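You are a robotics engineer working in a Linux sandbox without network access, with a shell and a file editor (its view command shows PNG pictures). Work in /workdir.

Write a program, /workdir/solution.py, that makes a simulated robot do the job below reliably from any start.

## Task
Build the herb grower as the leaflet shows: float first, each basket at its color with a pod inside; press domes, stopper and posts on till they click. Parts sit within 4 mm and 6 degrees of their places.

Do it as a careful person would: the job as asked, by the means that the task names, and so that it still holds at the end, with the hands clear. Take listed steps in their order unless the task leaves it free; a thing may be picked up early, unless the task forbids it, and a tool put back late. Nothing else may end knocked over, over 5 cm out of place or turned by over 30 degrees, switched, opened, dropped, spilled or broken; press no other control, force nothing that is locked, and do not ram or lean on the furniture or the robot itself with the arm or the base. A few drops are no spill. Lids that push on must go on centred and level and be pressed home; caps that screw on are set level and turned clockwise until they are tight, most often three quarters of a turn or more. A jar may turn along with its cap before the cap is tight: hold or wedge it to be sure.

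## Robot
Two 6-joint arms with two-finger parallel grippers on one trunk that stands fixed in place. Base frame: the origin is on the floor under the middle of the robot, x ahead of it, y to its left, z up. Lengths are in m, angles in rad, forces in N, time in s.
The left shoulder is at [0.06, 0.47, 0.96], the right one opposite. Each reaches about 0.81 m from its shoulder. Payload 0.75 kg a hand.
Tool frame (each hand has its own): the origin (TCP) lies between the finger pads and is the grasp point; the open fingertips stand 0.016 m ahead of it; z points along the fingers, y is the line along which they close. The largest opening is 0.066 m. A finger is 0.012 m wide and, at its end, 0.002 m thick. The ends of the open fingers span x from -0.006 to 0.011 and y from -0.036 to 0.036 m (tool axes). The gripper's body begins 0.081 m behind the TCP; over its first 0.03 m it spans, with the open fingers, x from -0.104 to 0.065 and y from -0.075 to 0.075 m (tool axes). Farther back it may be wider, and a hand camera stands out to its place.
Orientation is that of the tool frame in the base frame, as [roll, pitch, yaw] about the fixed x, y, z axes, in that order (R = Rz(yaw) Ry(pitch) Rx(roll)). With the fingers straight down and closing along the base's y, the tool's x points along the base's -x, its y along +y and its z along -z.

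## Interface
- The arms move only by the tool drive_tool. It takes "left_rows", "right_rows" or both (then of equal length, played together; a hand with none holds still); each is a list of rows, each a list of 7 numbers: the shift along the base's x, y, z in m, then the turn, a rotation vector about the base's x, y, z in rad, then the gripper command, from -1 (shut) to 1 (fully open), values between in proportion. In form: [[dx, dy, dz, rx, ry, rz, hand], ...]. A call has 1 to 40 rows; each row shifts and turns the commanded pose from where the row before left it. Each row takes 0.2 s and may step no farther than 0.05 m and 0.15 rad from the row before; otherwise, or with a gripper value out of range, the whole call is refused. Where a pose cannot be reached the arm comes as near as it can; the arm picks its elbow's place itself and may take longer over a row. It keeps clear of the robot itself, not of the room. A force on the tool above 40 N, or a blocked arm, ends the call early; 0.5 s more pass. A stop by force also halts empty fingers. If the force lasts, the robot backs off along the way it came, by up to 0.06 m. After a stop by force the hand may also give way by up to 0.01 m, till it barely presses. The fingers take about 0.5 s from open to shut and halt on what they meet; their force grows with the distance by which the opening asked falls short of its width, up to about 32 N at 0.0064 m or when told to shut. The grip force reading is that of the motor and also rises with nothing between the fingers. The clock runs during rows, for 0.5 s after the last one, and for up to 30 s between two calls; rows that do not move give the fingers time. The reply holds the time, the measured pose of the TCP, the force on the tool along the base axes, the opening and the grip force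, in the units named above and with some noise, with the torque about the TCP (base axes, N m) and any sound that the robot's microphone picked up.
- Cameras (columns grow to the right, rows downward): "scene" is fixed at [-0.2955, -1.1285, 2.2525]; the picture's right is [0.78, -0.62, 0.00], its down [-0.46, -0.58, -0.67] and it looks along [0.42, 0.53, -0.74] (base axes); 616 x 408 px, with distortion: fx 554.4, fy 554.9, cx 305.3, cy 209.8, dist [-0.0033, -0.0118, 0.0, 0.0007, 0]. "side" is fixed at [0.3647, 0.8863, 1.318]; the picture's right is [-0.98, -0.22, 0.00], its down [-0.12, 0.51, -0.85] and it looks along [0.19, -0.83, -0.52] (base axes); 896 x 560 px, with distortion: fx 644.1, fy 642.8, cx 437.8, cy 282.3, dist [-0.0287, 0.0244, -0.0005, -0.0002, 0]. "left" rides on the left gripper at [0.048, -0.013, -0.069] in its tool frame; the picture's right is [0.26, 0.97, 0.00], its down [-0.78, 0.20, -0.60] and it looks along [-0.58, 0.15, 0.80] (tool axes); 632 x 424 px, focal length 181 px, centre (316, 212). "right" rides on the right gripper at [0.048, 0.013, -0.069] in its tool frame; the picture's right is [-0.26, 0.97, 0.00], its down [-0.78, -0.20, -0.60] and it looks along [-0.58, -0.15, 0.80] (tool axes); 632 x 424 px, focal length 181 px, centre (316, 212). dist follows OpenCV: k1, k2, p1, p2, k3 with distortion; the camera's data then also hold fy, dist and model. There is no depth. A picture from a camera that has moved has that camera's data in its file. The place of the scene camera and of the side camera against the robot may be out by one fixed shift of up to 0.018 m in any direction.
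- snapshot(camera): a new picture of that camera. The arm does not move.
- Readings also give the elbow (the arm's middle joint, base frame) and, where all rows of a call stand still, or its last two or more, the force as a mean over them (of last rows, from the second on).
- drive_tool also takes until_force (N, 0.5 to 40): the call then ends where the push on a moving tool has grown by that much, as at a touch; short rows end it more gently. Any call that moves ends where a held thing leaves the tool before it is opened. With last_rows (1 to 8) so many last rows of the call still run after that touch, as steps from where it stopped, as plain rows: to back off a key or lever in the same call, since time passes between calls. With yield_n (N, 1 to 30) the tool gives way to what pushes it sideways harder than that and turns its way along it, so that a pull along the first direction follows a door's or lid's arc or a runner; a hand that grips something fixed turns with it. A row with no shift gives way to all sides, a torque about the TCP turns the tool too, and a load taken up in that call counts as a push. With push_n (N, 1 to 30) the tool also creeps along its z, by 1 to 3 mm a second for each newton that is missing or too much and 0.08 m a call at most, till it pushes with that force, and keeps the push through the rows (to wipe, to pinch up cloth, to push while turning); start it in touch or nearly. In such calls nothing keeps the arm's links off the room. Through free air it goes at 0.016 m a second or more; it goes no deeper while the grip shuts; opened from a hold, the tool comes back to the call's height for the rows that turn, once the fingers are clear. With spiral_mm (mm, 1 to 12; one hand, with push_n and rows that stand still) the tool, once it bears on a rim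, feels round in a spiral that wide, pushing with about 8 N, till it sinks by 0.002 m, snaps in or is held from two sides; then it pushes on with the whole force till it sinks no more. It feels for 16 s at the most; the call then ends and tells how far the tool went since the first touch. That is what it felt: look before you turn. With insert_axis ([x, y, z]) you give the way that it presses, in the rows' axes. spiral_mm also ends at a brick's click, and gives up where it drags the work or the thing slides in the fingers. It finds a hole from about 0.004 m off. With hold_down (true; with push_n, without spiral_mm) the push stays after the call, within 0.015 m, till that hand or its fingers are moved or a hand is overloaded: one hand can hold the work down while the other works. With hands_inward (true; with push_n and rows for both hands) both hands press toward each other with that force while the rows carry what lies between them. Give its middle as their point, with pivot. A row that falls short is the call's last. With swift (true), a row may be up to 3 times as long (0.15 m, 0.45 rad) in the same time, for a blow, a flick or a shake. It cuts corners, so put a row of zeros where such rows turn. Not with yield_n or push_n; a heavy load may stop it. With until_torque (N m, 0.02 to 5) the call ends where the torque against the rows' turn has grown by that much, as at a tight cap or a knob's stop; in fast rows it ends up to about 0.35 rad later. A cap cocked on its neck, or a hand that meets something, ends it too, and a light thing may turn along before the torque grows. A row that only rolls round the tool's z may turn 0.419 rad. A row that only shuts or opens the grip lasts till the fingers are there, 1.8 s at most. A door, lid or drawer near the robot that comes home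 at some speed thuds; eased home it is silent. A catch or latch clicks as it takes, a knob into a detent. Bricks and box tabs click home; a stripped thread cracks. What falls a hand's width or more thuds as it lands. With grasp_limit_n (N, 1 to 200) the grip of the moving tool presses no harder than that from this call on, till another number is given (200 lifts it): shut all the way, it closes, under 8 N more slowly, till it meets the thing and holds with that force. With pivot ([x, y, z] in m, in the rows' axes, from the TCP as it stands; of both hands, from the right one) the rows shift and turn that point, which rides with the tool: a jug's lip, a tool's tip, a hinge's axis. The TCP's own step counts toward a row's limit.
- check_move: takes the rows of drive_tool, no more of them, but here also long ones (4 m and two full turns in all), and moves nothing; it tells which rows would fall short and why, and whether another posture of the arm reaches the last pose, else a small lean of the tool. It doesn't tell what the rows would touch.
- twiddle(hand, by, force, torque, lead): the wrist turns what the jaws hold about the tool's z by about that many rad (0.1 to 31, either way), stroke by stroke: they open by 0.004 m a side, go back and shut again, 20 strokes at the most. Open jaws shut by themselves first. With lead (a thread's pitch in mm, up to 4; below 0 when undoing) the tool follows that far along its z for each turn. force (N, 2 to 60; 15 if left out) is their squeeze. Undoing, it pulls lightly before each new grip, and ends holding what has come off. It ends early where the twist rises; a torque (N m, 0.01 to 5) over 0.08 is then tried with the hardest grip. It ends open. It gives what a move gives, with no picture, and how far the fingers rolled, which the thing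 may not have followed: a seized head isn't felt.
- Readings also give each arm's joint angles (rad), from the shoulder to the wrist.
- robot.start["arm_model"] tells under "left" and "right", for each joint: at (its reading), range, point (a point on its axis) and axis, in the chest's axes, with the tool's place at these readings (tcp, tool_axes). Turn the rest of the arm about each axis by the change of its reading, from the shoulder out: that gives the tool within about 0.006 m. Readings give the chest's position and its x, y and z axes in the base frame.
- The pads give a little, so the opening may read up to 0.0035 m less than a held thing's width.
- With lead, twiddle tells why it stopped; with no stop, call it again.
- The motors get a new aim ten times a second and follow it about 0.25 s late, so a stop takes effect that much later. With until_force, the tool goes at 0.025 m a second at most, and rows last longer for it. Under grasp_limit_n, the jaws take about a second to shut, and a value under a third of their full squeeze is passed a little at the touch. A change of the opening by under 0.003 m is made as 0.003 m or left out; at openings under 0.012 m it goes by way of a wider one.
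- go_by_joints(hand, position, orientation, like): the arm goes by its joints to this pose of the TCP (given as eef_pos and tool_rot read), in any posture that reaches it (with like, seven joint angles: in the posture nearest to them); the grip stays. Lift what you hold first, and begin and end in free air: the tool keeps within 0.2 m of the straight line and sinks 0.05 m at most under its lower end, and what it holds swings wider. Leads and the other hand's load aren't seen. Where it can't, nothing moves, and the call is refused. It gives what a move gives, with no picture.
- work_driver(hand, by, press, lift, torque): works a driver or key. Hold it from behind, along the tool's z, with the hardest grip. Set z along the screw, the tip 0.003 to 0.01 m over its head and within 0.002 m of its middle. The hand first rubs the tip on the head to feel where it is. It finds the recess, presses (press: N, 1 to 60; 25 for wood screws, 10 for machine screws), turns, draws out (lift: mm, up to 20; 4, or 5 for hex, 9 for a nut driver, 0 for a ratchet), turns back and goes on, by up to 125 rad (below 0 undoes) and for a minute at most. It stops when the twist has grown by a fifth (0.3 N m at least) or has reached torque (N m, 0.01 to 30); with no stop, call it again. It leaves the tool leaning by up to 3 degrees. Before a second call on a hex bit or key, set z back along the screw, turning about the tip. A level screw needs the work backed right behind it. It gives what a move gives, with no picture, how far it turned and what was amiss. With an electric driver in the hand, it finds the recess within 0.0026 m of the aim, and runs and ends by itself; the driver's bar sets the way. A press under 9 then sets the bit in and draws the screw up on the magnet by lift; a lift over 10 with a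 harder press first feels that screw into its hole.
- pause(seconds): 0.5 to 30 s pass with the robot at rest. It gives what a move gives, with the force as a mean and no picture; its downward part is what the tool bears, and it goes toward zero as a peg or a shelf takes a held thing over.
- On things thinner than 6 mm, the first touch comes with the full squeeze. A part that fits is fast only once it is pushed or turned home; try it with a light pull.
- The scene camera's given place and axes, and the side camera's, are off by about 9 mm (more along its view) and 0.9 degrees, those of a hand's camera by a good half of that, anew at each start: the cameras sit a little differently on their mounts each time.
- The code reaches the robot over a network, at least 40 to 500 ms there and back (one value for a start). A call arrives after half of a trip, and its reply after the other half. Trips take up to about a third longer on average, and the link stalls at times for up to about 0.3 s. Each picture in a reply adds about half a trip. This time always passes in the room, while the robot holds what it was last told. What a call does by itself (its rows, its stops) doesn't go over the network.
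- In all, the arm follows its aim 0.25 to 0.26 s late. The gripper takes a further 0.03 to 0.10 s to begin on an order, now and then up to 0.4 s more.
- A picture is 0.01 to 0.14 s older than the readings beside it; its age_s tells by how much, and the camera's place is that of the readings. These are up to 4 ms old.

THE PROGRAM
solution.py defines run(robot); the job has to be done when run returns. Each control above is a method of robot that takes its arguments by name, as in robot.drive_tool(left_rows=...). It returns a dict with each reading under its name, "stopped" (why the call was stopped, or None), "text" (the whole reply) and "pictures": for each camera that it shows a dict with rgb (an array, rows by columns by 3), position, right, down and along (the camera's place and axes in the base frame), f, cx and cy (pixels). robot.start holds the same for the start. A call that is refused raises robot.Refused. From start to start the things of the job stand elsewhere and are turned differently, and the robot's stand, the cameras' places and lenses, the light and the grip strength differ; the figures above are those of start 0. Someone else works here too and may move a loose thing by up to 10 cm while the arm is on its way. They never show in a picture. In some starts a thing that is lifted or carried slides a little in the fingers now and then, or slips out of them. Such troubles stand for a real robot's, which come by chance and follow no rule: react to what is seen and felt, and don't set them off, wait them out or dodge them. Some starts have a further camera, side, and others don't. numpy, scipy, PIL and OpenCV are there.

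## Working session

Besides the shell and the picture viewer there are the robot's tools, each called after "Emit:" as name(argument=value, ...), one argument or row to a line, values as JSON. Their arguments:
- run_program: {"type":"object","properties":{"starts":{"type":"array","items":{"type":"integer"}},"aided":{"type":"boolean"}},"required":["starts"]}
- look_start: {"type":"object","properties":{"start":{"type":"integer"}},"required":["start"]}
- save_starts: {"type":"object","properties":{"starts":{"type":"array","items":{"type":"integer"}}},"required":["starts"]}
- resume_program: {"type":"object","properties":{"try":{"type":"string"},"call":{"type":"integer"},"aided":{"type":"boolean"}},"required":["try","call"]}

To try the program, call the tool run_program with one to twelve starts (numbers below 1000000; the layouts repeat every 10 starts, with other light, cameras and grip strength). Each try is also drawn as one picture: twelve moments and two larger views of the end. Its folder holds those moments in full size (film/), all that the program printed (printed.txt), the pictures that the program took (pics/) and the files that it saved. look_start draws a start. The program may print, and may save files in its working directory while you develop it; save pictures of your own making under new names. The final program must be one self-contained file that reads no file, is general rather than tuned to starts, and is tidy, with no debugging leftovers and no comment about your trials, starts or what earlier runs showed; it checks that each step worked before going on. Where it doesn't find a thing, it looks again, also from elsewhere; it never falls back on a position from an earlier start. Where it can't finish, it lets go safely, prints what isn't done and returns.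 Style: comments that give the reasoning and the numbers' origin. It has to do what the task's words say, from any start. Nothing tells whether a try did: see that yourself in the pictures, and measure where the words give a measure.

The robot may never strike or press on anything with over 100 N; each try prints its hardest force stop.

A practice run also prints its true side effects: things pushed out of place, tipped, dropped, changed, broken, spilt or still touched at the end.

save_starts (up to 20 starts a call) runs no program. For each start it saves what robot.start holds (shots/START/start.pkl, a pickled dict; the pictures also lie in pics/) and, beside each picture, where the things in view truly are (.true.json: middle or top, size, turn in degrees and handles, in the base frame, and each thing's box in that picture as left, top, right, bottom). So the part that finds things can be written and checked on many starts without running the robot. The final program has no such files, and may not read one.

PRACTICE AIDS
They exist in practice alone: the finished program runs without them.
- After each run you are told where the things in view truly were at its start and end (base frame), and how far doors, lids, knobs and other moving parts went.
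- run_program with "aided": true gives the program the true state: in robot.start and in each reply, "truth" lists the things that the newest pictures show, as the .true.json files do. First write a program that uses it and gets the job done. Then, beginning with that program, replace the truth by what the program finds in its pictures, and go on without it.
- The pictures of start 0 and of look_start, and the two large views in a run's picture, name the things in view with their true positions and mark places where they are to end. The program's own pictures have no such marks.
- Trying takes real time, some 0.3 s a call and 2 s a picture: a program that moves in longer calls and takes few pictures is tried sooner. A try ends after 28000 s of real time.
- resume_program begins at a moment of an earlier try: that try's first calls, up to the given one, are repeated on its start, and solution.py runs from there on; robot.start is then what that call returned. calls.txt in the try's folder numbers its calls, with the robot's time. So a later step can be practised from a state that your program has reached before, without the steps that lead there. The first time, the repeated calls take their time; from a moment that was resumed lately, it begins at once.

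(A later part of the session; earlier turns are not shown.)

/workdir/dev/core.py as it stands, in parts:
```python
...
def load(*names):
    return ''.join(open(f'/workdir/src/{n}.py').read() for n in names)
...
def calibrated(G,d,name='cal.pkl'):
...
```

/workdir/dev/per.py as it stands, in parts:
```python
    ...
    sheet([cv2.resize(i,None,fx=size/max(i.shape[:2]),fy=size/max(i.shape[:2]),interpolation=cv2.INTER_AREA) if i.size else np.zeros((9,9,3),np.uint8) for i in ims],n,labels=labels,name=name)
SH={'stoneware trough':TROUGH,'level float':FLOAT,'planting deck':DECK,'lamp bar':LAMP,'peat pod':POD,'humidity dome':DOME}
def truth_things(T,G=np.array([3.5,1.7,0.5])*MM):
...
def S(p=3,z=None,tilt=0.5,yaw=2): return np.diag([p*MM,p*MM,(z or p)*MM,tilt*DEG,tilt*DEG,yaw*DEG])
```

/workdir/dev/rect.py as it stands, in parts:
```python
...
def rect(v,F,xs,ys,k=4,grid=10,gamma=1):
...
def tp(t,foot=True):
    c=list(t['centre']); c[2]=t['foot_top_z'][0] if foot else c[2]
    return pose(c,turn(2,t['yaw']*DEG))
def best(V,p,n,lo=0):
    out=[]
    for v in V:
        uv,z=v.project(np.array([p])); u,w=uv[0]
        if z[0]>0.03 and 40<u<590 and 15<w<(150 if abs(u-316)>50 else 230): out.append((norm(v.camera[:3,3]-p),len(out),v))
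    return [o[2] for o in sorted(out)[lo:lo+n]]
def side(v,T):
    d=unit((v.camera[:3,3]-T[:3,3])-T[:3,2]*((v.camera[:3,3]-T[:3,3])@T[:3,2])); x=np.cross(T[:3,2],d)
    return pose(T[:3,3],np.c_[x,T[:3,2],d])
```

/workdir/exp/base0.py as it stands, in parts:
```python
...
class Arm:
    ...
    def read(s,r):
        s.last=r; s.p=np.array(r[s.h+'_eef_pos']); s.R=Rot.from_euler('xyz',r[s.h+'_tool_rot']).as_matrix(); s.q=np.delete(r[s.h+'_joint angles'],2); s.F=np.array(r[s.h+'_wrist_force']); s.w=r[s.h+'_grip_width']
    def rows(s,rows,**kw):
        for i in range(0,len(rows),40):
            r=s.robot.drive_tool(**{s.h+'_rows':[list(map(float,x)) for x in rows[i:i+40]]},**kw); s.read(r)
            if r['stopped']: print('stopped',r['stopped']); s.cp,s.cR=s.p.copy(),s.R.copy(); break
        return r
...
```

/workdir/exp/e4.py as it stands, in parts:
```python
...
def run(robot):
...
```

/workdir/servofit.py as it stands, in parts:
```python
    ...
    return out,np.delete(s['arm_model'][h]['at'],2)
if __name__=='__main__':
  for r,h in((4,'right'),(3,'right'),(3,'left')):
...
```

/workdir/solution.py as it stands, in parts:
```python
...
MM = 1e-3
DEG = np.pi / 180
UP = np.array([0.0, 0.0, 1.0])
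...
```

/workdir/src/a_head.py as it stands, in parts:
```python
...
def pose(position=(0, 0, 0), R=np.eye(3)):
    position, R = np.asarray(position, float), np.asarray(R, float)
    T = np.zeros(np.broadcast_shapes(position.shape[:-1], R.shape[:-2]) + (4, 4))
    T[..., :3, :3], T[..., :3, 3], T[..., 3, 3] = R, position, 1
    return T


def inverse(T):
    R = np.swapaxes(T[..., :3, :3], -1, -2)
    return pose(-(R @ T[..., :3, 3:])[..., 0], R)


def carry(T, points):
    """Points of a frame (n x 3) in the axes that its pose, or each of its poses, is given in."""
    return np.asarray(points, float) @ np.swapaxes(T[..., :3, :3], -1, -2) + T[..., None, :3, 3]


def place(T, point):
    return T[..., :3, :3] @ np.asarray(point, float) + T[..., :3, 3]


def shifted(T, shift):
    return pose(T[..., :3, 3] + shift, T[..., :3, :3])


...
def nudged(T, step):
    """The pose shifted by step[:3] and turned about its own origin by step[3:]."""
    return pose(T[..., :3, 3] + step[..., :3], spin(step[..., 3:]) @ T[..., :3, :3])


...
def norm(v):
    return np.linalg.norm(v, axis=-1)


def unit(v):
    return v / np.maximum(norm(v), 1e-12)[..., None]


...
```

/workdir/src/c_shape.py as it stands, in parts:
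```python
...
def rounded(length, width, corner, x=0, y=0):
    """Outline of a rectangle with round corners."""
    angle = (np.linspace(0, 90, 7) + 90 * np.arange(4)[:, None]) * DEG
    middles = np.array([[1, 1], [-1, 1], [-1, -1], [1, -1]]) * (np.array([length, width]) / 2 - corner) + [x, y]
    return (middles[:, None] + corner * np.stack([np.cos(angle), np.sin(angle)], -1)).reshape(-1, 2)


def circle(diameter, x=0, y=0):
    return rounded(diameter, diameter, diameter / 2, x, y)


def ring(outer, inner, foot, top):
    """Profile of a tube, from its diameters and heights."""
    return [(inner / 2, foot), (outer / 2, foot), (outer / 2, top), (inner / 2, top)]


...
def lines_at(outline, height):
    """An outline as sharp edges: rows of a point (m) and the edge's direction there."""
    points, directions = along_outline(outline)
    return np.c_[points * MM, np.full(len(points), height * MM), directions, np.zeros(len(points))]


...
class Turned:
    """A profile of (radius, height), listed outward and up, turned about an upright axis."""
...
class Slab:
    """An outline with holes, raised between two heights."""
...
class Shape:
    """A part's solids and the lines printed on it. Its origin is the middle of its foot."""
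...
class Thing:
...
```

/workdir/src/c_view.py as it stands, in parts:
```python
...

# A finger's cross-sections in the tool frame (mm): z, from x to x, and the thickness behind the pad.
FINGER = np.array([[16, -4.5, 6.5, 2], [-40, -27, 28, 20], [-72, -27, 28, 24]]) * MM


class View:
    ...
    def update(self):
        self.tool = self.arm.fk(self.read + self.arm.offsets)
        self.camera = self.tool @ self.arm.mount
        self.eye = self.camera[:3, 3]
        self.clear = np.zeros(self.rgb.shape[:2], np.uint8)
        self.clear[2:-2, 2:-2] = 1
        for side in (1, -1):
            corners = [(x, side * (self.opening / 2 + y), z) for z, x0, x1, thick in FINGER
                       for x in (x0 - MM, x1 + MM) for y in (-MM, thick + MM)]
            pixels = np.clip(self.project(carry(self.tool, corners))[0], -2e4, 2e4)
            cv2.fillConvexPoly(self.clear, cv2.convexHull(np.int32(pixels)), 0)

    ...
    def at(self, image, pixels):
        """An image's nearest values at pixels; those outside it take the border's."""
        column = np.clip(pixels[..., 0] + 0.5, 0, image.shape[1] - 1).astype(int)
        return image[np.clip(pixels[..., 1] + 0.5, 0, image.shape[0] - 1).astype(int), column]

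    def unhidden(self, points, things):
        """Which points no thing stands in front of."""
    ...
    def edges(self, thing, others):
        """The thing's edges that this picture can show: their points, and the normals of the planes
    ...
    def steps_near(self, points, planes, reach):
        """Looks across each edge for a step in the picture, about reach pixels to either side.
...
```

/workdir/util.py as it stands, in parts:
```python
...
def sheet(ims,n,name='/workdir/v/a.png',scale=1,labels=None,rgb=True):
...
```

View /workdir/v/a.png

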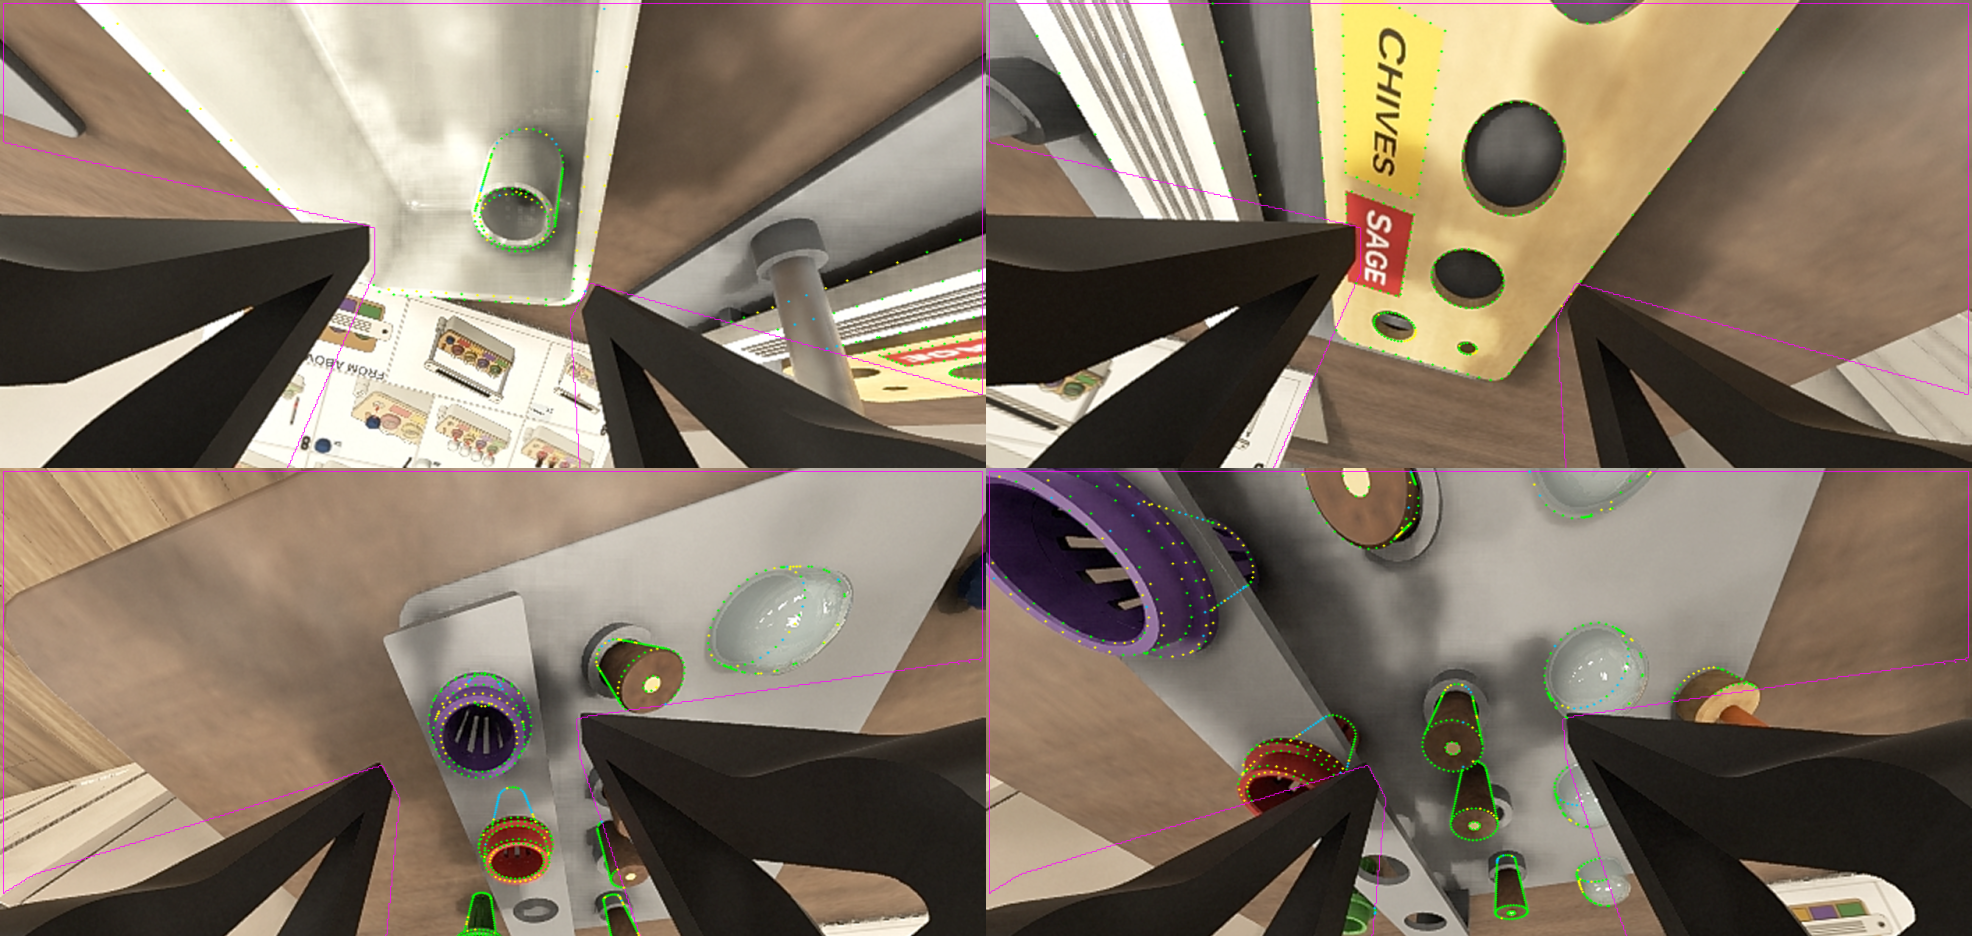

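```bash
cd /workdir/dev && cat > r4.py <<'EOF'
from per import *
arms,V,T=calibrated(globals(),'003_start0'); V+=calibrated(globals(),'005_start0')[1]+calibrated(globals(),'006_start0')[1]
G=np.array([3.5,1.7,0.5])*MM
def mosaic(V,F,xs,ys,k=2):
    X,Y=np.meshgrid(np.arange(xs[0],xs[1],1/k),np.arange(ys[1],ys[0],-1/k)); P=carry(F,np.stack([X,Y,0*X],-1).reshape(-1,3)*MM); A=[]
    for v in V:
        uv,z=v.project(P); ok=(v.at(v.clear,uv)>0)&(z>.03)&(norm(P-v.eye)<.36); uv=uv.reshape(X.shape+(2,)).astype(np.float32)
        if ok.mean()>.1: A.append(np.where(ok.reshape(X.shape)[...,None],cv2.remap(v.rgb,uv[...,0],uv[...,1],1).astype(np.float16),np.nan))
    im=np.nan_to_num(np.nanmedian(np.array(A[:30]),0)).astype(np.uint8)
    class W: 
        rgb=im
        def project(s,p): l=carry(inverse(F),p)/MM; return np.c_[(l[:,0]-xs[0])*k,(ys[1]-l[:,1])*k],0
    return rect(W(),F,xs,ys,k+.5,gamma=.8)
import warnings; warnings.simplefilter('ignore')
R=[v for v in V if v.arm.name=='right']; Lf=[v for v in V if v.arm.name=='left']
sheet([mosaic(R[6:],pose(np.array([.571,-.257,z])+G),(-190,190),(-130,230)) for z in(.748,.797)]+[mosaic(Lf[6:],pose(np.array([.571,.437,z])+G),(-190,190),(-220,90)) for z in(.748,.768)],2)
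EOF
python r4.py
```

```text
(no output)
```

View /workdir/v/a.png

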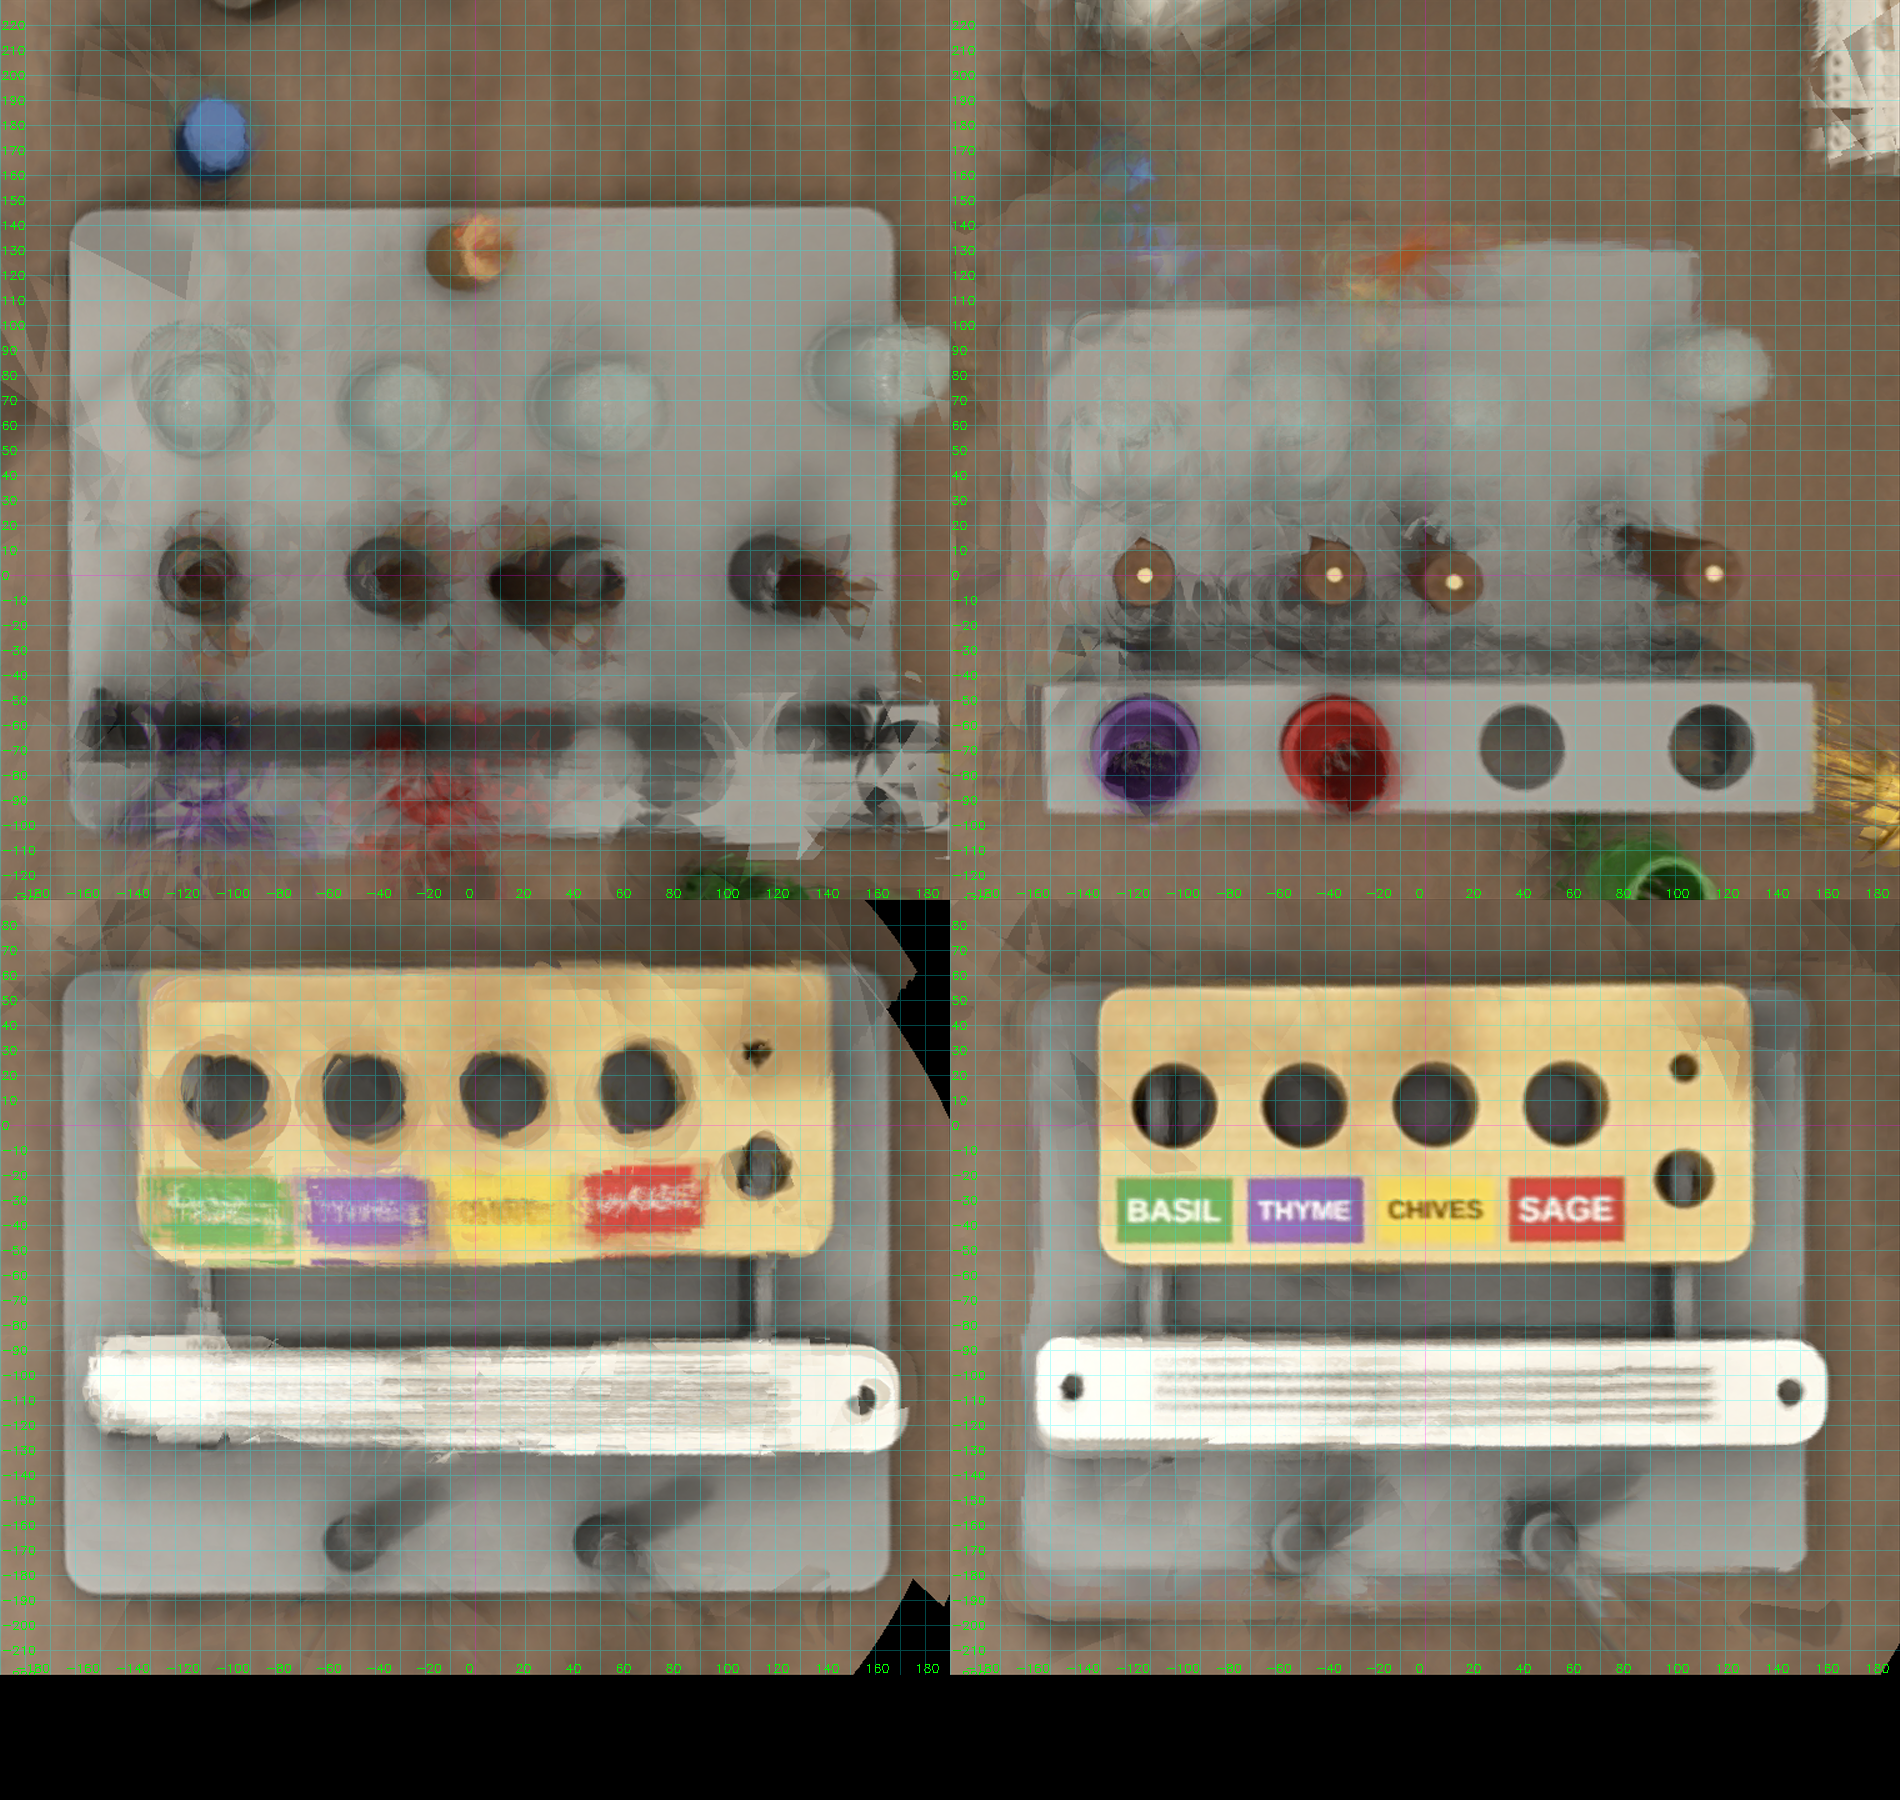

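```bash
cd /workdir/dev && cat > r5.py <<'EOF'
from per import *
arms,V,T=calibrated(globals(),'003_start0'); V+=calibrated(globals(),'005_start0')[1]+calibrated(globals(),'006_start0')[1]
G=np.array([3.5,1.7,0.5])*MM
def low(V,p,n,maxel=55):
    return [v for v in best(V,p,200) if np.arcsin(unit(v.camera[:3,3]-p)[2])<maxel*DEG][:n]
ims=[]
F=pose(np.array([.571-.105,-.257+.172,.74])+G)
for v in low(V,place(F,[0,0,.02]),8,60): ims.append(rect(v,side(v,F),(-30,30),(-20,60),4,gamma=.6))
sheet(ims,8,name='/workdir/v/b.png'); ims=[]
for x in(-.05,.05):
  F=pose(np.array([.571+x,.437-.167,.748])+G)
  W=[v for v in V if all(v.at(v.clear,v.project(carry(F,[[0,0,.2],[0,0,.17]]))[0]))]
  W.sort(key=lambda v:norm(v.eye-place(F,[0,0,.2]))/(.2+norm(unit(v.eye-place(F,[0,0,.2]))[:2]))**2)
  for v in W[:2]+low(V,place(F,[0,0,.02]),2,50): ims.append(rect(v,side(v,F),(-30,30),(-20,230),4,gamma=.6))
sheet(ims,8)
cv2.imwrite('/workdir/v/a.png',np.vstack([cv2.imread('/workdir/v/a.png'),cv2.imread('/workdir/v/b.png')]))
EOF
python r5.py
```

```text
(no output)
```

View /workdir/v/a.png

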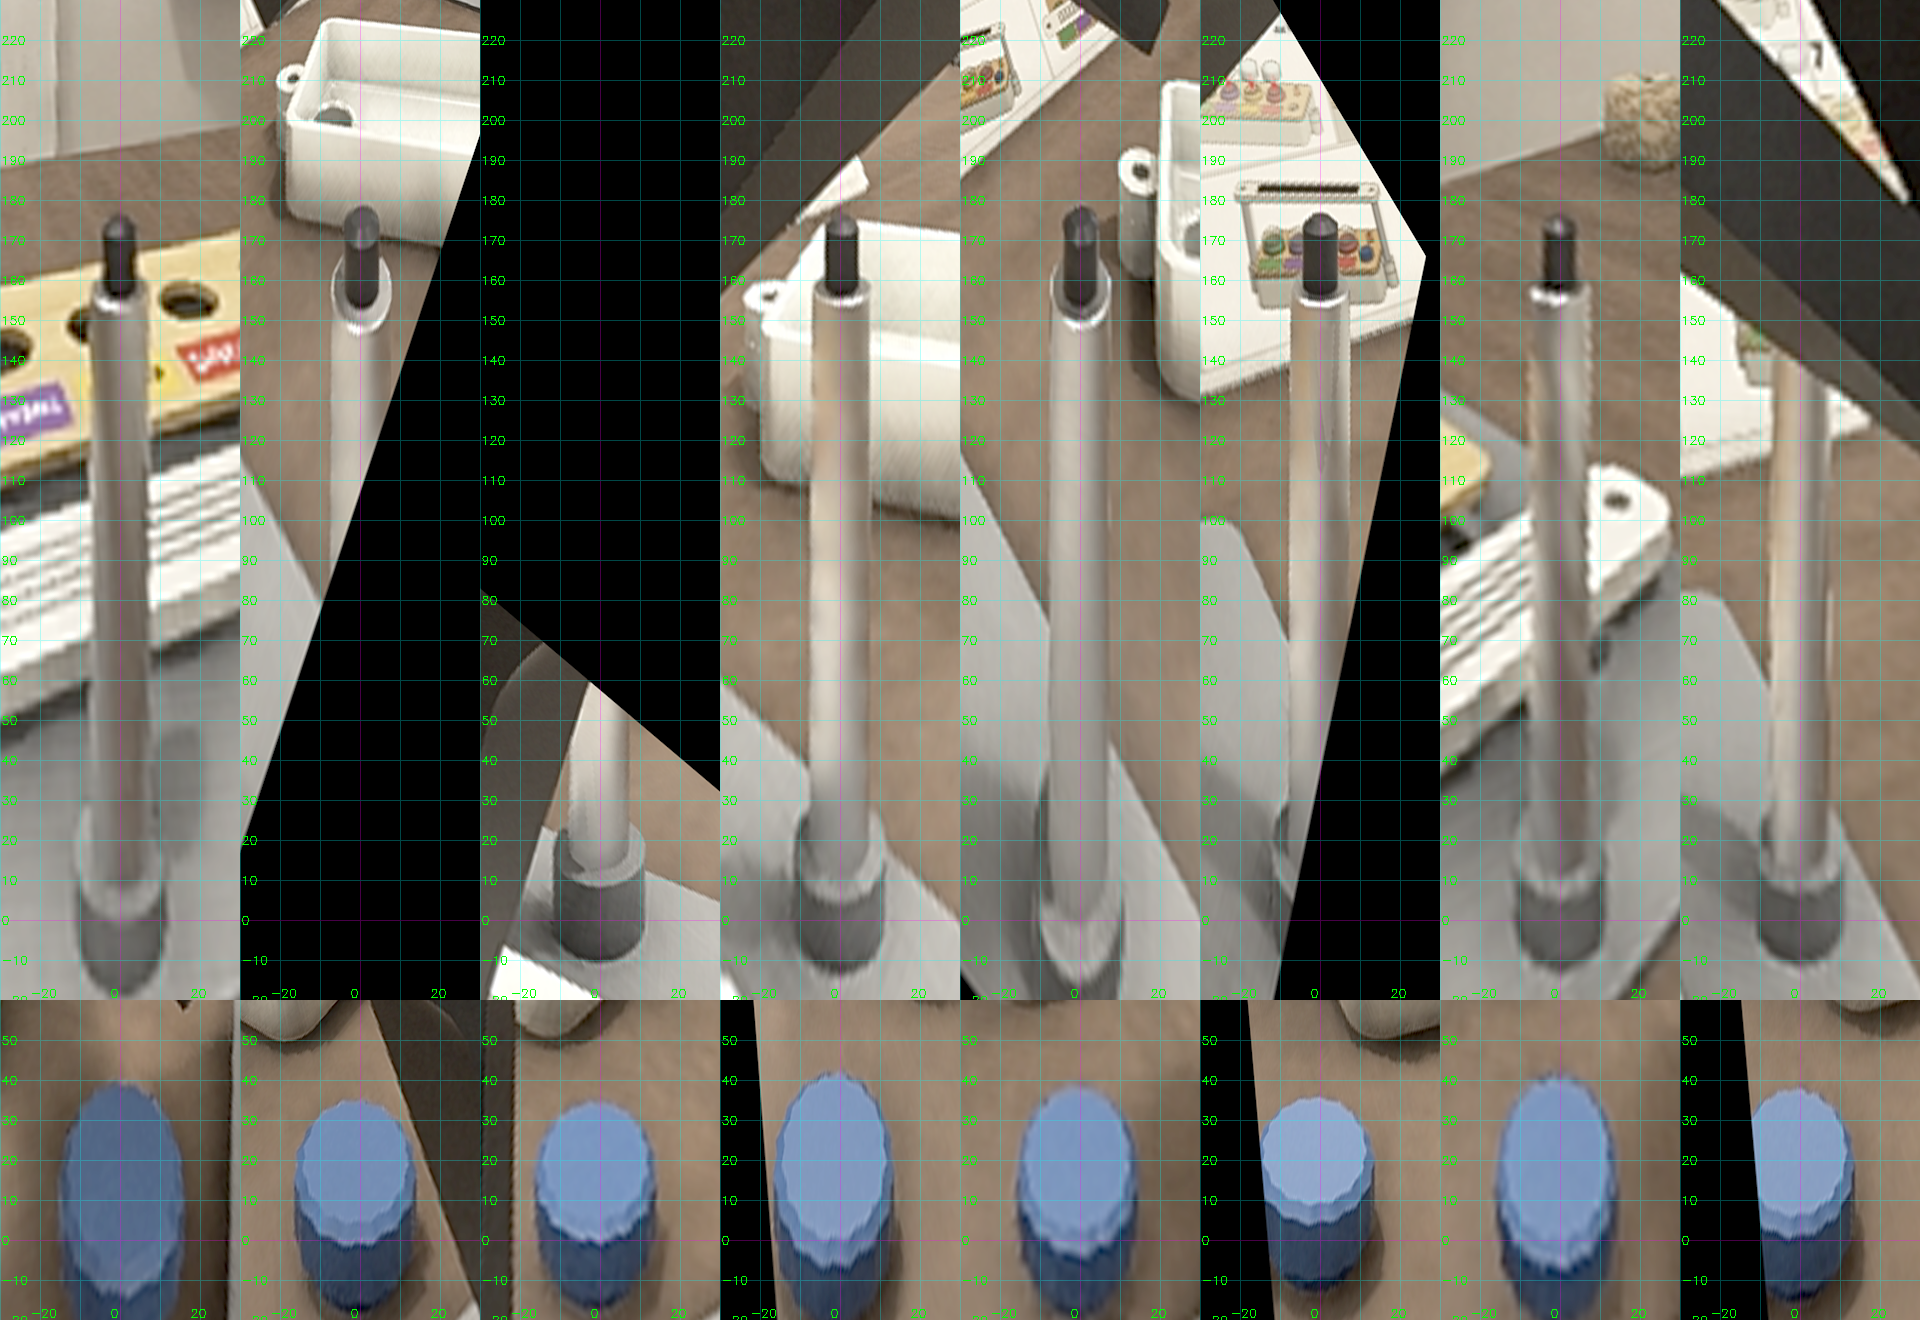

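```bash
cd /workdir && python - <<'EOF'
s=open('src/c_view.py').read()
s=s.replace('''# A finger's cross-sections in the tool frame (mm): z, from x to x, and the thickness behind the pad.
FINGER = np.array([[16, -4.5, 6.5, 2], [-40, -27, 28, 20], [-72, -27, 28, 24]]) * MM
''','''# The corners of a finger that outline it for the hand's camera: tool x, y beyond the pad, tool z.
FINGER = np.array([(x, y, 17) for x in (-5.5, 7.5) for y in (-0.7, 3)]
                  + [(-28, -0.7, -40), (29, -0.7, -40), (17, 21, -40), (-28, -0.7, -68), (29, -0.7, -66), (20, 30, -60)]) * MM
''')
s=s.replace('''            corners = [(x, side * (self.opening / 2 + y), z) for z, x0, x1, thick in FINGER
                       for x in (x0 - MM, x1 + MM) for y in (-MM, thick + MM)]
''','''            corners = (FINGER + [0, self.opening / 2, 0]) * [1, side, 1]
''')
open('src/c_view.py','w').write(s)
EOF
cd dev && cat > dims.py <<'EOF'
from per import *
import json
np.set_printoptions(precision=1)
D=dict(tl=260,tw=110,til=250,tiw=100,tc=12,rim=66,ear=143,eo=26,ei=11,et=40,sx=104,sy=23,tuo=35,tui=30,tut=42,
 dl=260,dw=110,dt=8,dsx=104,dsy=23,ds=11,fx=104,fy=-21,fd=24,h0=-100,hp=52,hy=8,hd=34,lw=46,lh=26,ly=-34,
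 ll=310,lb=40,lc=14,lt=15,lx=143,ld=10,
 b0=9.5,b1=16,bf=21.5,bz0=45,bz1=48,bc=18,bh=58,bi=15,
 p0=8,p1=12.5,ph=47,ps=6,
 dr=20.5,dz=12,dh=32,
 fr=13.5,fz=22,fs=3.7,fh=85,
 s0=11.5,sz=9,s1=15,sh=22,s2=14,sc=20,
 qr=7.2,qz=159,qp=4,qh=176,
 al=330,aw=250,ac=14,ay=-92,arl=308,arw=52,art=57,ard=34,ary=-22,aro=30,ari=21,arh=18,
 bl=330,bw=250,bsy=-105,bso=23,bst=25,brx=107)
if os.path.exists('dims.json'): D.update(json.load(open('dims.json')))
def build(kind,D):
    g=type('g',(),D)
    if kind=='trough': return Shape(Slab(0,g.rim,rounded(g.tl,g.tw,g.tc),rounded(g.til,g.tiw,7)),Turned(ring(g.tuo,g.tui,5,g.tut),g.sx,g.sy),*[Turned(ring(g.eo,g.ei,0,g.et),x) for x in(-g.ear,g.ear)],hidden=[Slab(0,5,rounded(258,108,11))])
    if kind=='deck':
        H=[g.h0+i*g.hp for i in range(4)]
        return Shape(Slab(8-g.dt,8,rounded(g.dl,g.dw,12),circle(g.ds,g.dsx,g.dsy),circle(g.fd,g.fx,g.fy),*[circle(g.hd,x,g.hy) for x in H]),marks=[lines_at(rounded(g.lw,g.lh,.1,x,g.ly),8) for x in H])
    if kind=='lamp': return Shape(Slab(0,g.lt,rounded(g.ll,g.lb,g.lc),circle(g.ld,-g.lx),circle(g.ld,g.lx)))
    if kind=='basket': return Shape(Turned([(0,0),(g.b0,0),(g.b1,g.bz0),(g.bf,g.bz0),(g.bf,g.bz1),(g.bc,g.bz1),(g.bc,g.bh),(g.bi,g.bh),(14,45),(7.5,2),(0,2)]))
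    if kind=='pod': return Shape(Turned([(0,0),(g.p0,0),(g.p1,g.ph),(0,g.ph)]),marks=[lines_at(circle(g.ps),g.ph+.5)])
    if kind=='dome': return Shape(Turned([(0,0),(g.dr,0)]+[(g.dr*np.cos(a),g.dz+(g.dh-g.dz)*np.sin(a)) for a in np.arange(0,90,10)*DEG]+[(0,g.dh)]),clear=True)
    if kind=='float': return Shape(Turned([(0,0),(g.fr,0),(g.fr,g.fz),(g.fs,g.fz),(g.fs,g.fh),(0,g.fh)]))
    if kind=='stopper': return Shape(Turned([(0,0),(g.s0,0),(g.s0,g.sz),(g.s1,g.sz),(g.s1,g.sc),(g.s2,g.sh),(0,g.sh)]))
    if kind=='post': return Shape(Turned([(0,0),(5,0),(5,17),(g.qr,17),(g.qr,g.qz),(g.qp,g.qz),(g.qp,g.qh-2),(g.qp-2,g.qh),(0,g.qh)]))
    if kind=='A': return Shape(Slab(0,8,rounded(g.al,g.aw,g.ac)),Slab(g.art-4,g.art,rounded(g.arl,g.arw,.1,0,g.ay),*[circle(g.ard,x,g.ay) for x in(-114,-38,38,114)]),*[Turned(ring(g.aro,g.ari,8,g.arh),x,g.ary) for x in(-114,-38,38,114)],hidden=[Slab(8,53,rounded(6,52,.1,x,-92)) for x in(-151,151)])
    if kind=='B': return Shape(Slab(0,8,rounded(g.bl,g.bw,g.ac)),*[Turned(ring(g.bso,11,8,g.bst),x,g.bsy) for x in(-50,50)])
USE=dict(trough='tl tw til tiw tc rim ear eo ei et sx sy tuo tui tut',deck='dl dw dt dsx dsy ds fx fy fd h0 hp hy hd lw lh ly',lamp='ll lb lc lt lx ld',basket='b0 b1 bf bz0 bz1 bc bh bi',pod='p0 p1 ph ps',dome='dr dz dh',float='fr fz fs fh',stopper='s0 sz s1 sh s2 sc',post='qr qz qp qh',A='al aw ac ay arl arw art ard ary aro ari arh',B='bl bw bsy bso bst')
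KIND={'stoneware trough':'trough','level float':'float','planting deck':'deck','lamp bar':'lamp','peat pod':'pod','humidity dome':'dome'}
def scene(run):
    arms,V,T=calibrated(globals(),run); G=np.array([3.5,1.7,0.5])*MM; out=[]
    for n,L in T.items():
        for t in L:
            k=KIND.get(n,'basket'); x=Thing(k,None,shifted(tp(t),UP*.006*(k=='deck'))); x.sp=S(.35,.35,.15,.35)
            if t['tilt']>10: continue
            out.append(x)
    red=np.array(T['red seed basket'][0]['centre']); off=(red-[.533,-.327,0])*[1,1,0]; sh=np.array([.571,.437,0])+off*[1,1,0]
    if run.endswith('1'): sh=np.array([.571,.437,0])
    if run.endswith('2'): sh=np.array([.621,.387,0])
    if run.endswith('8'): sh=np.array([.521,.587,0])
    for k,p,sp in[('A',np.array([.571,-.235,.74])+off,S(.4,.3,.05,.05)),('B',sh+[0,-.062,.74],S(.4,.3,.05,.05)),('post',sh+[.05,-.167,.748],S(.5,.3,.5)),('post',sh+[-.05,-.167,.748],S(.5,.3,.5))]+[('stopper',np.array([.466,-.085,.74]),S(2,.3,.1))]*run.endswith('0'):
        x=Thing(k,None,pose(p)); x.sp=sp; out.append(x)
    V=[v for v in V if v.eye[2]<1.085]
    if run.startswith('003'): V=V[::2]
    for v in V: v.c0=shifted(v.camera,-G); v.x=np.zeros(6)
    for t in out: t.p0=t.pose; t.x=np.zeros(6)
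    return dict(run=run,arms=arms,V=V,things=out)
if __name__=='__main__':
  Sc=[scene(r) for r in sys.argv[1:]]; names=list(D); D0=dict(D)
  vs=np.array([.003]*3+[.006]*3)
  for reach in (4,3,2,1.5,1.2,1,1,1):
    SHP={k:build(k,D) for k in USE}; free=reach<2.5
    PER={k:{n:build(k,{**D,n:D[n]+1e-3}) for n in USE[k].split()} for k in USE} if free else None
    HD=np.eye(len(names))/3**2; gD=np.array([D[n]-D0[n] for n in names])/3**2; back=[]
    for sc in Sc:
        things,V=sc['things'],sc['V']; n=6*(len(things)+len(V)); N=n+len(names); H=np.zeros((N,N)); g=np.zeros(N); H[:n,:n]=np.eye(n); g[:n]=np.concatenate([t.x for t in things]+[v.x for v in V])
        for t in things: t.shape=SHP[t.name]; t.pose=nudged(t.p0,t.sp@t.x)
        res=[]
        for j,v in enumerate(V):
            v.camera=nudged(v.c0,vs*v.x); v.eye=v.camera[:3,3]; v.n=0
            for k,t in enumerate(things):
                if norm(t.middle-v.eye)>(.4 if t.name in('A','B','trough','deck','lamp') else .27): continue
                eye=place(inverse(t.pose),v.eye); rows=t.shape.edges(eye); P=carry(t.pose,rows[:,:3]); pl=np.cross(rows[:,3:]@t.pose[:3,:3].T,unit(P-v.eye)); uv,z=v.project(P)
                keep=(v.at(v.clear,uv)>0)&(z>.03)&(norm(pl)>.2); keep[keep]=v.unhidden(P[keep],things)
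                if keep.sum()<5: continue
                P=P[keep]; pl=unit(pl[keep]); off,sure,scale=v.steps_near(P,pl,reach)
                cols=np.r_[6*k+np.arange(6),6*(len(things)+j)+np.arange(6)]; J=np.c_[np.c_[pl,np.cross(P-t.p0[:3,3],pl)]@t.sp,-np.c_[pl,np.cross(P-v.eye,pl)]*vs]
                for nm,s in (PER[t.name].items() if free else ()):
                    r2=s.edges(eye)
                    if len(r2)!=len(rows): continue
                    dd=(r2-rows)[keep,:3]
                    if abs(dd).max()>1e-5: continue
                    J=np.c_[J,((dd@t.pose[:3,:3].T)*pl).sum(1)/1e-3]; cols=np.r_[cols,n+names.index(nm)]
                J=J*scale[:,None]; w=np.minimum(1,scale*2.5*MM/4)*sure/(1+(off/(.6*reach))**2)/(.4**2+(.2*MM*scale)**2)
                H[np.ix_(cols,cols)]+=J.T@(w[:,None]*J); g[cols]-=J.T@(w*off); res.append(abs(off[sure>.5])); v.n+=w.sum()
        A=np.linalg.solve(H[:n,:n],np.c_[H[:n,n:],g[:n]]); HD+=H[n:,n:]-H[n:,:n]@A[:,:-1]; gD+=g[n:]-H[n:,:n]@A[:,-1]; back.append(A); sc['cov']=np.linalg.inv(H[:n,:n])
        print(reach,sc['run'],np.median(np.concatenate(res)).round(3),end='; ')
    d=-np.linalg.solve(HD,gD); print()
    for nme,a in zip(names,d): D[nme]+=a
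    for sc,A in zip(Sc,back):
        for o,a in zip(sc['things']+sc['V'],(-A[:,-1]-A[:,:-1]@d).reshape(-1,6)): o.x=o.x+a
  for k in USE: print(k,' '.join(f'{n}={D[n]:.1f}' for n in USE[k].split()))
  json.dump(D,open('dims_out.json','w'))
  pickle.dump([dict(run=sc['run'],V=[(v.arm.name,v.read,nudged(v.c0,vs*v.x),v.n,v.call) for v in sc['V']],things=[(t.name,nudged(t.p0,t.sp@t.x)) for t in sc['things']]) for sc in Sc],open('dims_poses.pkl','wb'))
  for sc in Sc: print(sc['run'],[(t.name,((t.sp@t.x)[:3]*1000).round(1).tolist()) for t in sc['things']])
EOF
time python dims.py 003_start0 005_start0 006_start0 006_start1 006_start8
```

```text
4 003_start0 0.719; 4 005_start0 0.86; 4 006_start0 0.88; 4 006_start1 1.366; 4 006_start8 1.384; 
3 003_start0 0.466; 3 005_start0 0.591; 3 006_start0 0.544; 3 006_start1 0.804; 3 006_start8 0.827; 
2 003_start0 0.393; 2 005_start0 0.491; 2 006_start0 0.455; 2 006_start1 0.606; 2 006_start8 0.643; 
1.5 003_start0 0.295; 1.5 005_start0 0.354; 1.5 006_start0 0.341; 1.5 006_start1 0.438; 1.5 006_start8 0.528; 
1.2 003_start0 0.259; 1.2 005_start0 0.31; 1.2 006_start0 0.299; 1.2 006_start1 0.373; 1.2 006_start8 0.471; 
1 003_start0 0.24; 1 005_start0 0.289; 1 006_start0 0.28; 1 006_start1 0.338; 1 006_start8 0.437; 
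1 003_start0 0.228; 1 005_start0 0.277; 1 006_start0 0.264; 1 006_start1 0.324; 1 006_start8 0.415; 
1 003_start0 0.22; 1 005_start0 0.27; 1 006_start0 0.256; 1 006_start1 0.309; 1 006_start8 0.397; 
trough tl=259.7 tw=109.7 til=248.5 tiw=98.8 tc=11.0 rim=63.1 ear=141.5 eo=26.0 ei=10.0 et=37.8 sx=103.6 sy=22.4 tuo=35.4 tui=31.0 tut=38.5
deck dl=260.2 dw=110.3 dt=5.9 dsx=102.9 dsy=21.9 ds=10.5 fx=102.7 fy=-22.1 fd=23.2 h0=-100.1 hp=52.0 hy=8.0 hd=33.9 lw=45.5 lh=25.5 ly=-34.1
lamp ll=310.6 lb=40.5 lc=11.9 lt=13.7 lx=141.1 ld=9.6
basket b0=10.2 b1=15.6 bf=21.6 bz0=42.5 bz1=45.9 bc=17.6 bh=56.7 bi=14.5
pod p0=8.5 p1=12.4 ph=45.3 ps=6.0
dome dr=20.2 dz=12.9 dh=32.3
float fr=13.5 fz=18.3 fs=3.7 fh=81.4
stopper s0=11.6 sz=7.1 s1=14.8 sh=19.6 s2=14.8 sc=19.6
post qr=7.4 qz=157.3 qp=4.4 qh=173.8
A al=329.0 aw=249.2 ac=14.0 ay=-91.8 arl=309.7 arw=52.0 art=54.2 ard=34.1 ary=-21.8 aro=31.6 ari=20.7 arh=19.7
B bl=329.3 bw=249.6 bsy=-105.2 bso=22.8 bst=25.9
003_start0 [('trough', [0.1, 0.0, 0.8]), ('float', [0.2, -0.2, 0.9]), ('deck', [-0.3, 0.4, 0.1]), ('basket', [-0.2, -0.1, -0.2]), ('pod', [0.0, -0.1, 0.2]), ('pod', [0.0, -0.0, 0.5]), ('pod', [0.3, -0.3, 0.8]), ('pod', [0.6, 0.3, 0.5]), ('basket', [-0.3, 0.4, -0.3]), ('basket', [0.2, 0.1, 0.0]), ('lamp', [-0.2, 0.3, -0.1]), ('dome', [-0.2, -0.2, -0.3]), ('dome', [-0.1, -0.6, -0.9]), ('dome', [0.3, -0.4, -0.6]), ('dome', [-0.2, -0.1, -0.2]), ('A', [0.1, -0.5, -0.7]), ('B', [-0.1, 0.4, -0.6]), ('post', [0.3, 0.1, 0.1]), ('post', [-0.1, 0.4, 0.3]), ('stopper', [-3.0, -0.7, 0.3])]
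005_start0 [('trough', [-0.0, -0.1, 1.0]), ('float', [0.5, -0.2, 0.8]), ('deck', [-0.2, 0.2, -0.1]), ('basket', [-0.7, 0.1, -0.6]), ('pod', [0.3, 0.1, -0.1]), ('pod', [-0.0, 0.2, 0.6]), ('pod', [0.4, 0.1, 0.7]), ('pod', [0.5, 0.1, 0.6]), ('basket', [-0.2, 0.1, 0.2]), ('basket', [0.1, 0.1, -0.6]), ('lamp', [-0.1, -0.0, -0.2]), ('dome', [0.1, -0.1, -0.5]), ('dome', [0.1, -0.4, -0.7]), ('dome', [-0.3, -0.1, 0.2]), ('dome', [0.2, -0.6, -0.6]), ('A', [0.4, -0.2, -1.2]), ('B', [-0.2, 0.2, -0.6]), ('post', [-0.2, 0.3, 0.6]), ('post', [-0.2, 0.3, 0.6]), ('stopper', [-2.9, -0.9, 0.4])]
006_start0 [('trough', [0.8, -0.3, 0.7]), ('float', [1.2, 0.3, 0.4]), ('deck', [-0.6, 0.3, -0.1]), ('basket', [-0.9, 0.4, -0.2]), ('pod', [0.3, 0.0, -0.3]), ('pod', [0.4, 0.0, 0.1]), ('pod', [0.5, -0.0, 0.4]), ('pod', [-0.0, -0.3, 0.2]), ('basket', [-0.1, 0.4, -0.3]), ('basket', [-1.5, 0.4, 0.9]), ('lamp', [-0.6, 0.1, -0.2]), ('dome', [0.1, -0.0, 0.7]), ('dome', [0.2, -0.5, -0.5]), ('dome', [0.3, -0.6, -0.7]), ('dome', [0.8, -0.4, -0.0]), ('A', [0.1, -0.2, -1.1]), ('B', [-0.5, 0.3, -0.6]), ('post', [-0.5, 0.2, 0.6]), ('post', [-0.4, 0.1, 0.6]), ('stopper', [-2.3, -0.1, 0.0])]
006_start1 [('trough', [0.3, 0.9, 2.2]), ('float', [-0.1, -0.4, 1.7]), ('deck', [-0.4, -0.4, 0.0]), ('basket', [-0.2, -0.2, -0.8]), ('pod', [-0.2, -0.2, 0.4]), ('pod', [-0.1, -0.1, 0.3]), ('pod', [-0.7, -0.3, 1.2]), ('pod', [0.4, -0.3, 0.7]), ('basket', [-0.4, 0.1, -0.2]), ('basket', [-0.3, -0.2, -0.2]), ('basket', [0.0, -0.0, -1.4]), ('lamp', [-0.5, -0.5, -0.3]), ('dome', [0.5, 0.7, -0.6]), ('dome', [0.2, 0.9, 0.5]), ('dome', [0.5, 0.1, -0.0]), ('dome', [0.7, -0.1, 0.3]), ('A', [-0.1, -0.3, -0.6]), ('B', [-0.3, -0.2, -0.6]), ('post', [-0.5, -0.4, -0.6]), ('post', [-0.2, -0.5, 0.1])]
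006_start8 [('trough', [-0.3, -0.9, 1.4]), ('float', [-0.8, 0.3, 0.8]), ('deck', [-0.4, -0.2, -0.2]), ('basket', [0.1, -0.5, 0.1]), ('pod', [-0.2, -0.0, 0.4]), ('pod', [-1.0, 0.1, 0.3]), ('pod', [-1.1, 0.1, 0.5]), ('pod', [-0.8, -0.1, 0.4]), ('basket', [-0.2, 0.1, 0.5]), ('basket', [1.4, -0.2, -0.8]), ('lamp', [-0.2, -0.4, -0.7]), ('dome', [1.0, 0.8, -0.3]), ('dome', [1.5, 0.3, 0.0]), ('dome', [-0.3, -0.2, -0.5]), ('dome', [1.1, 0.5, 0.1]), ('A', [-0.4, -0.1, -0.8]), ('B', [-0.6, -0.1, -0.7]), ('post', [-0.1, 0.4, 0.1]), ('post', [0.5, 0.9, 0.2])]
real	0m43.424s
user	0m46.424s
sys	0m1.228s
```

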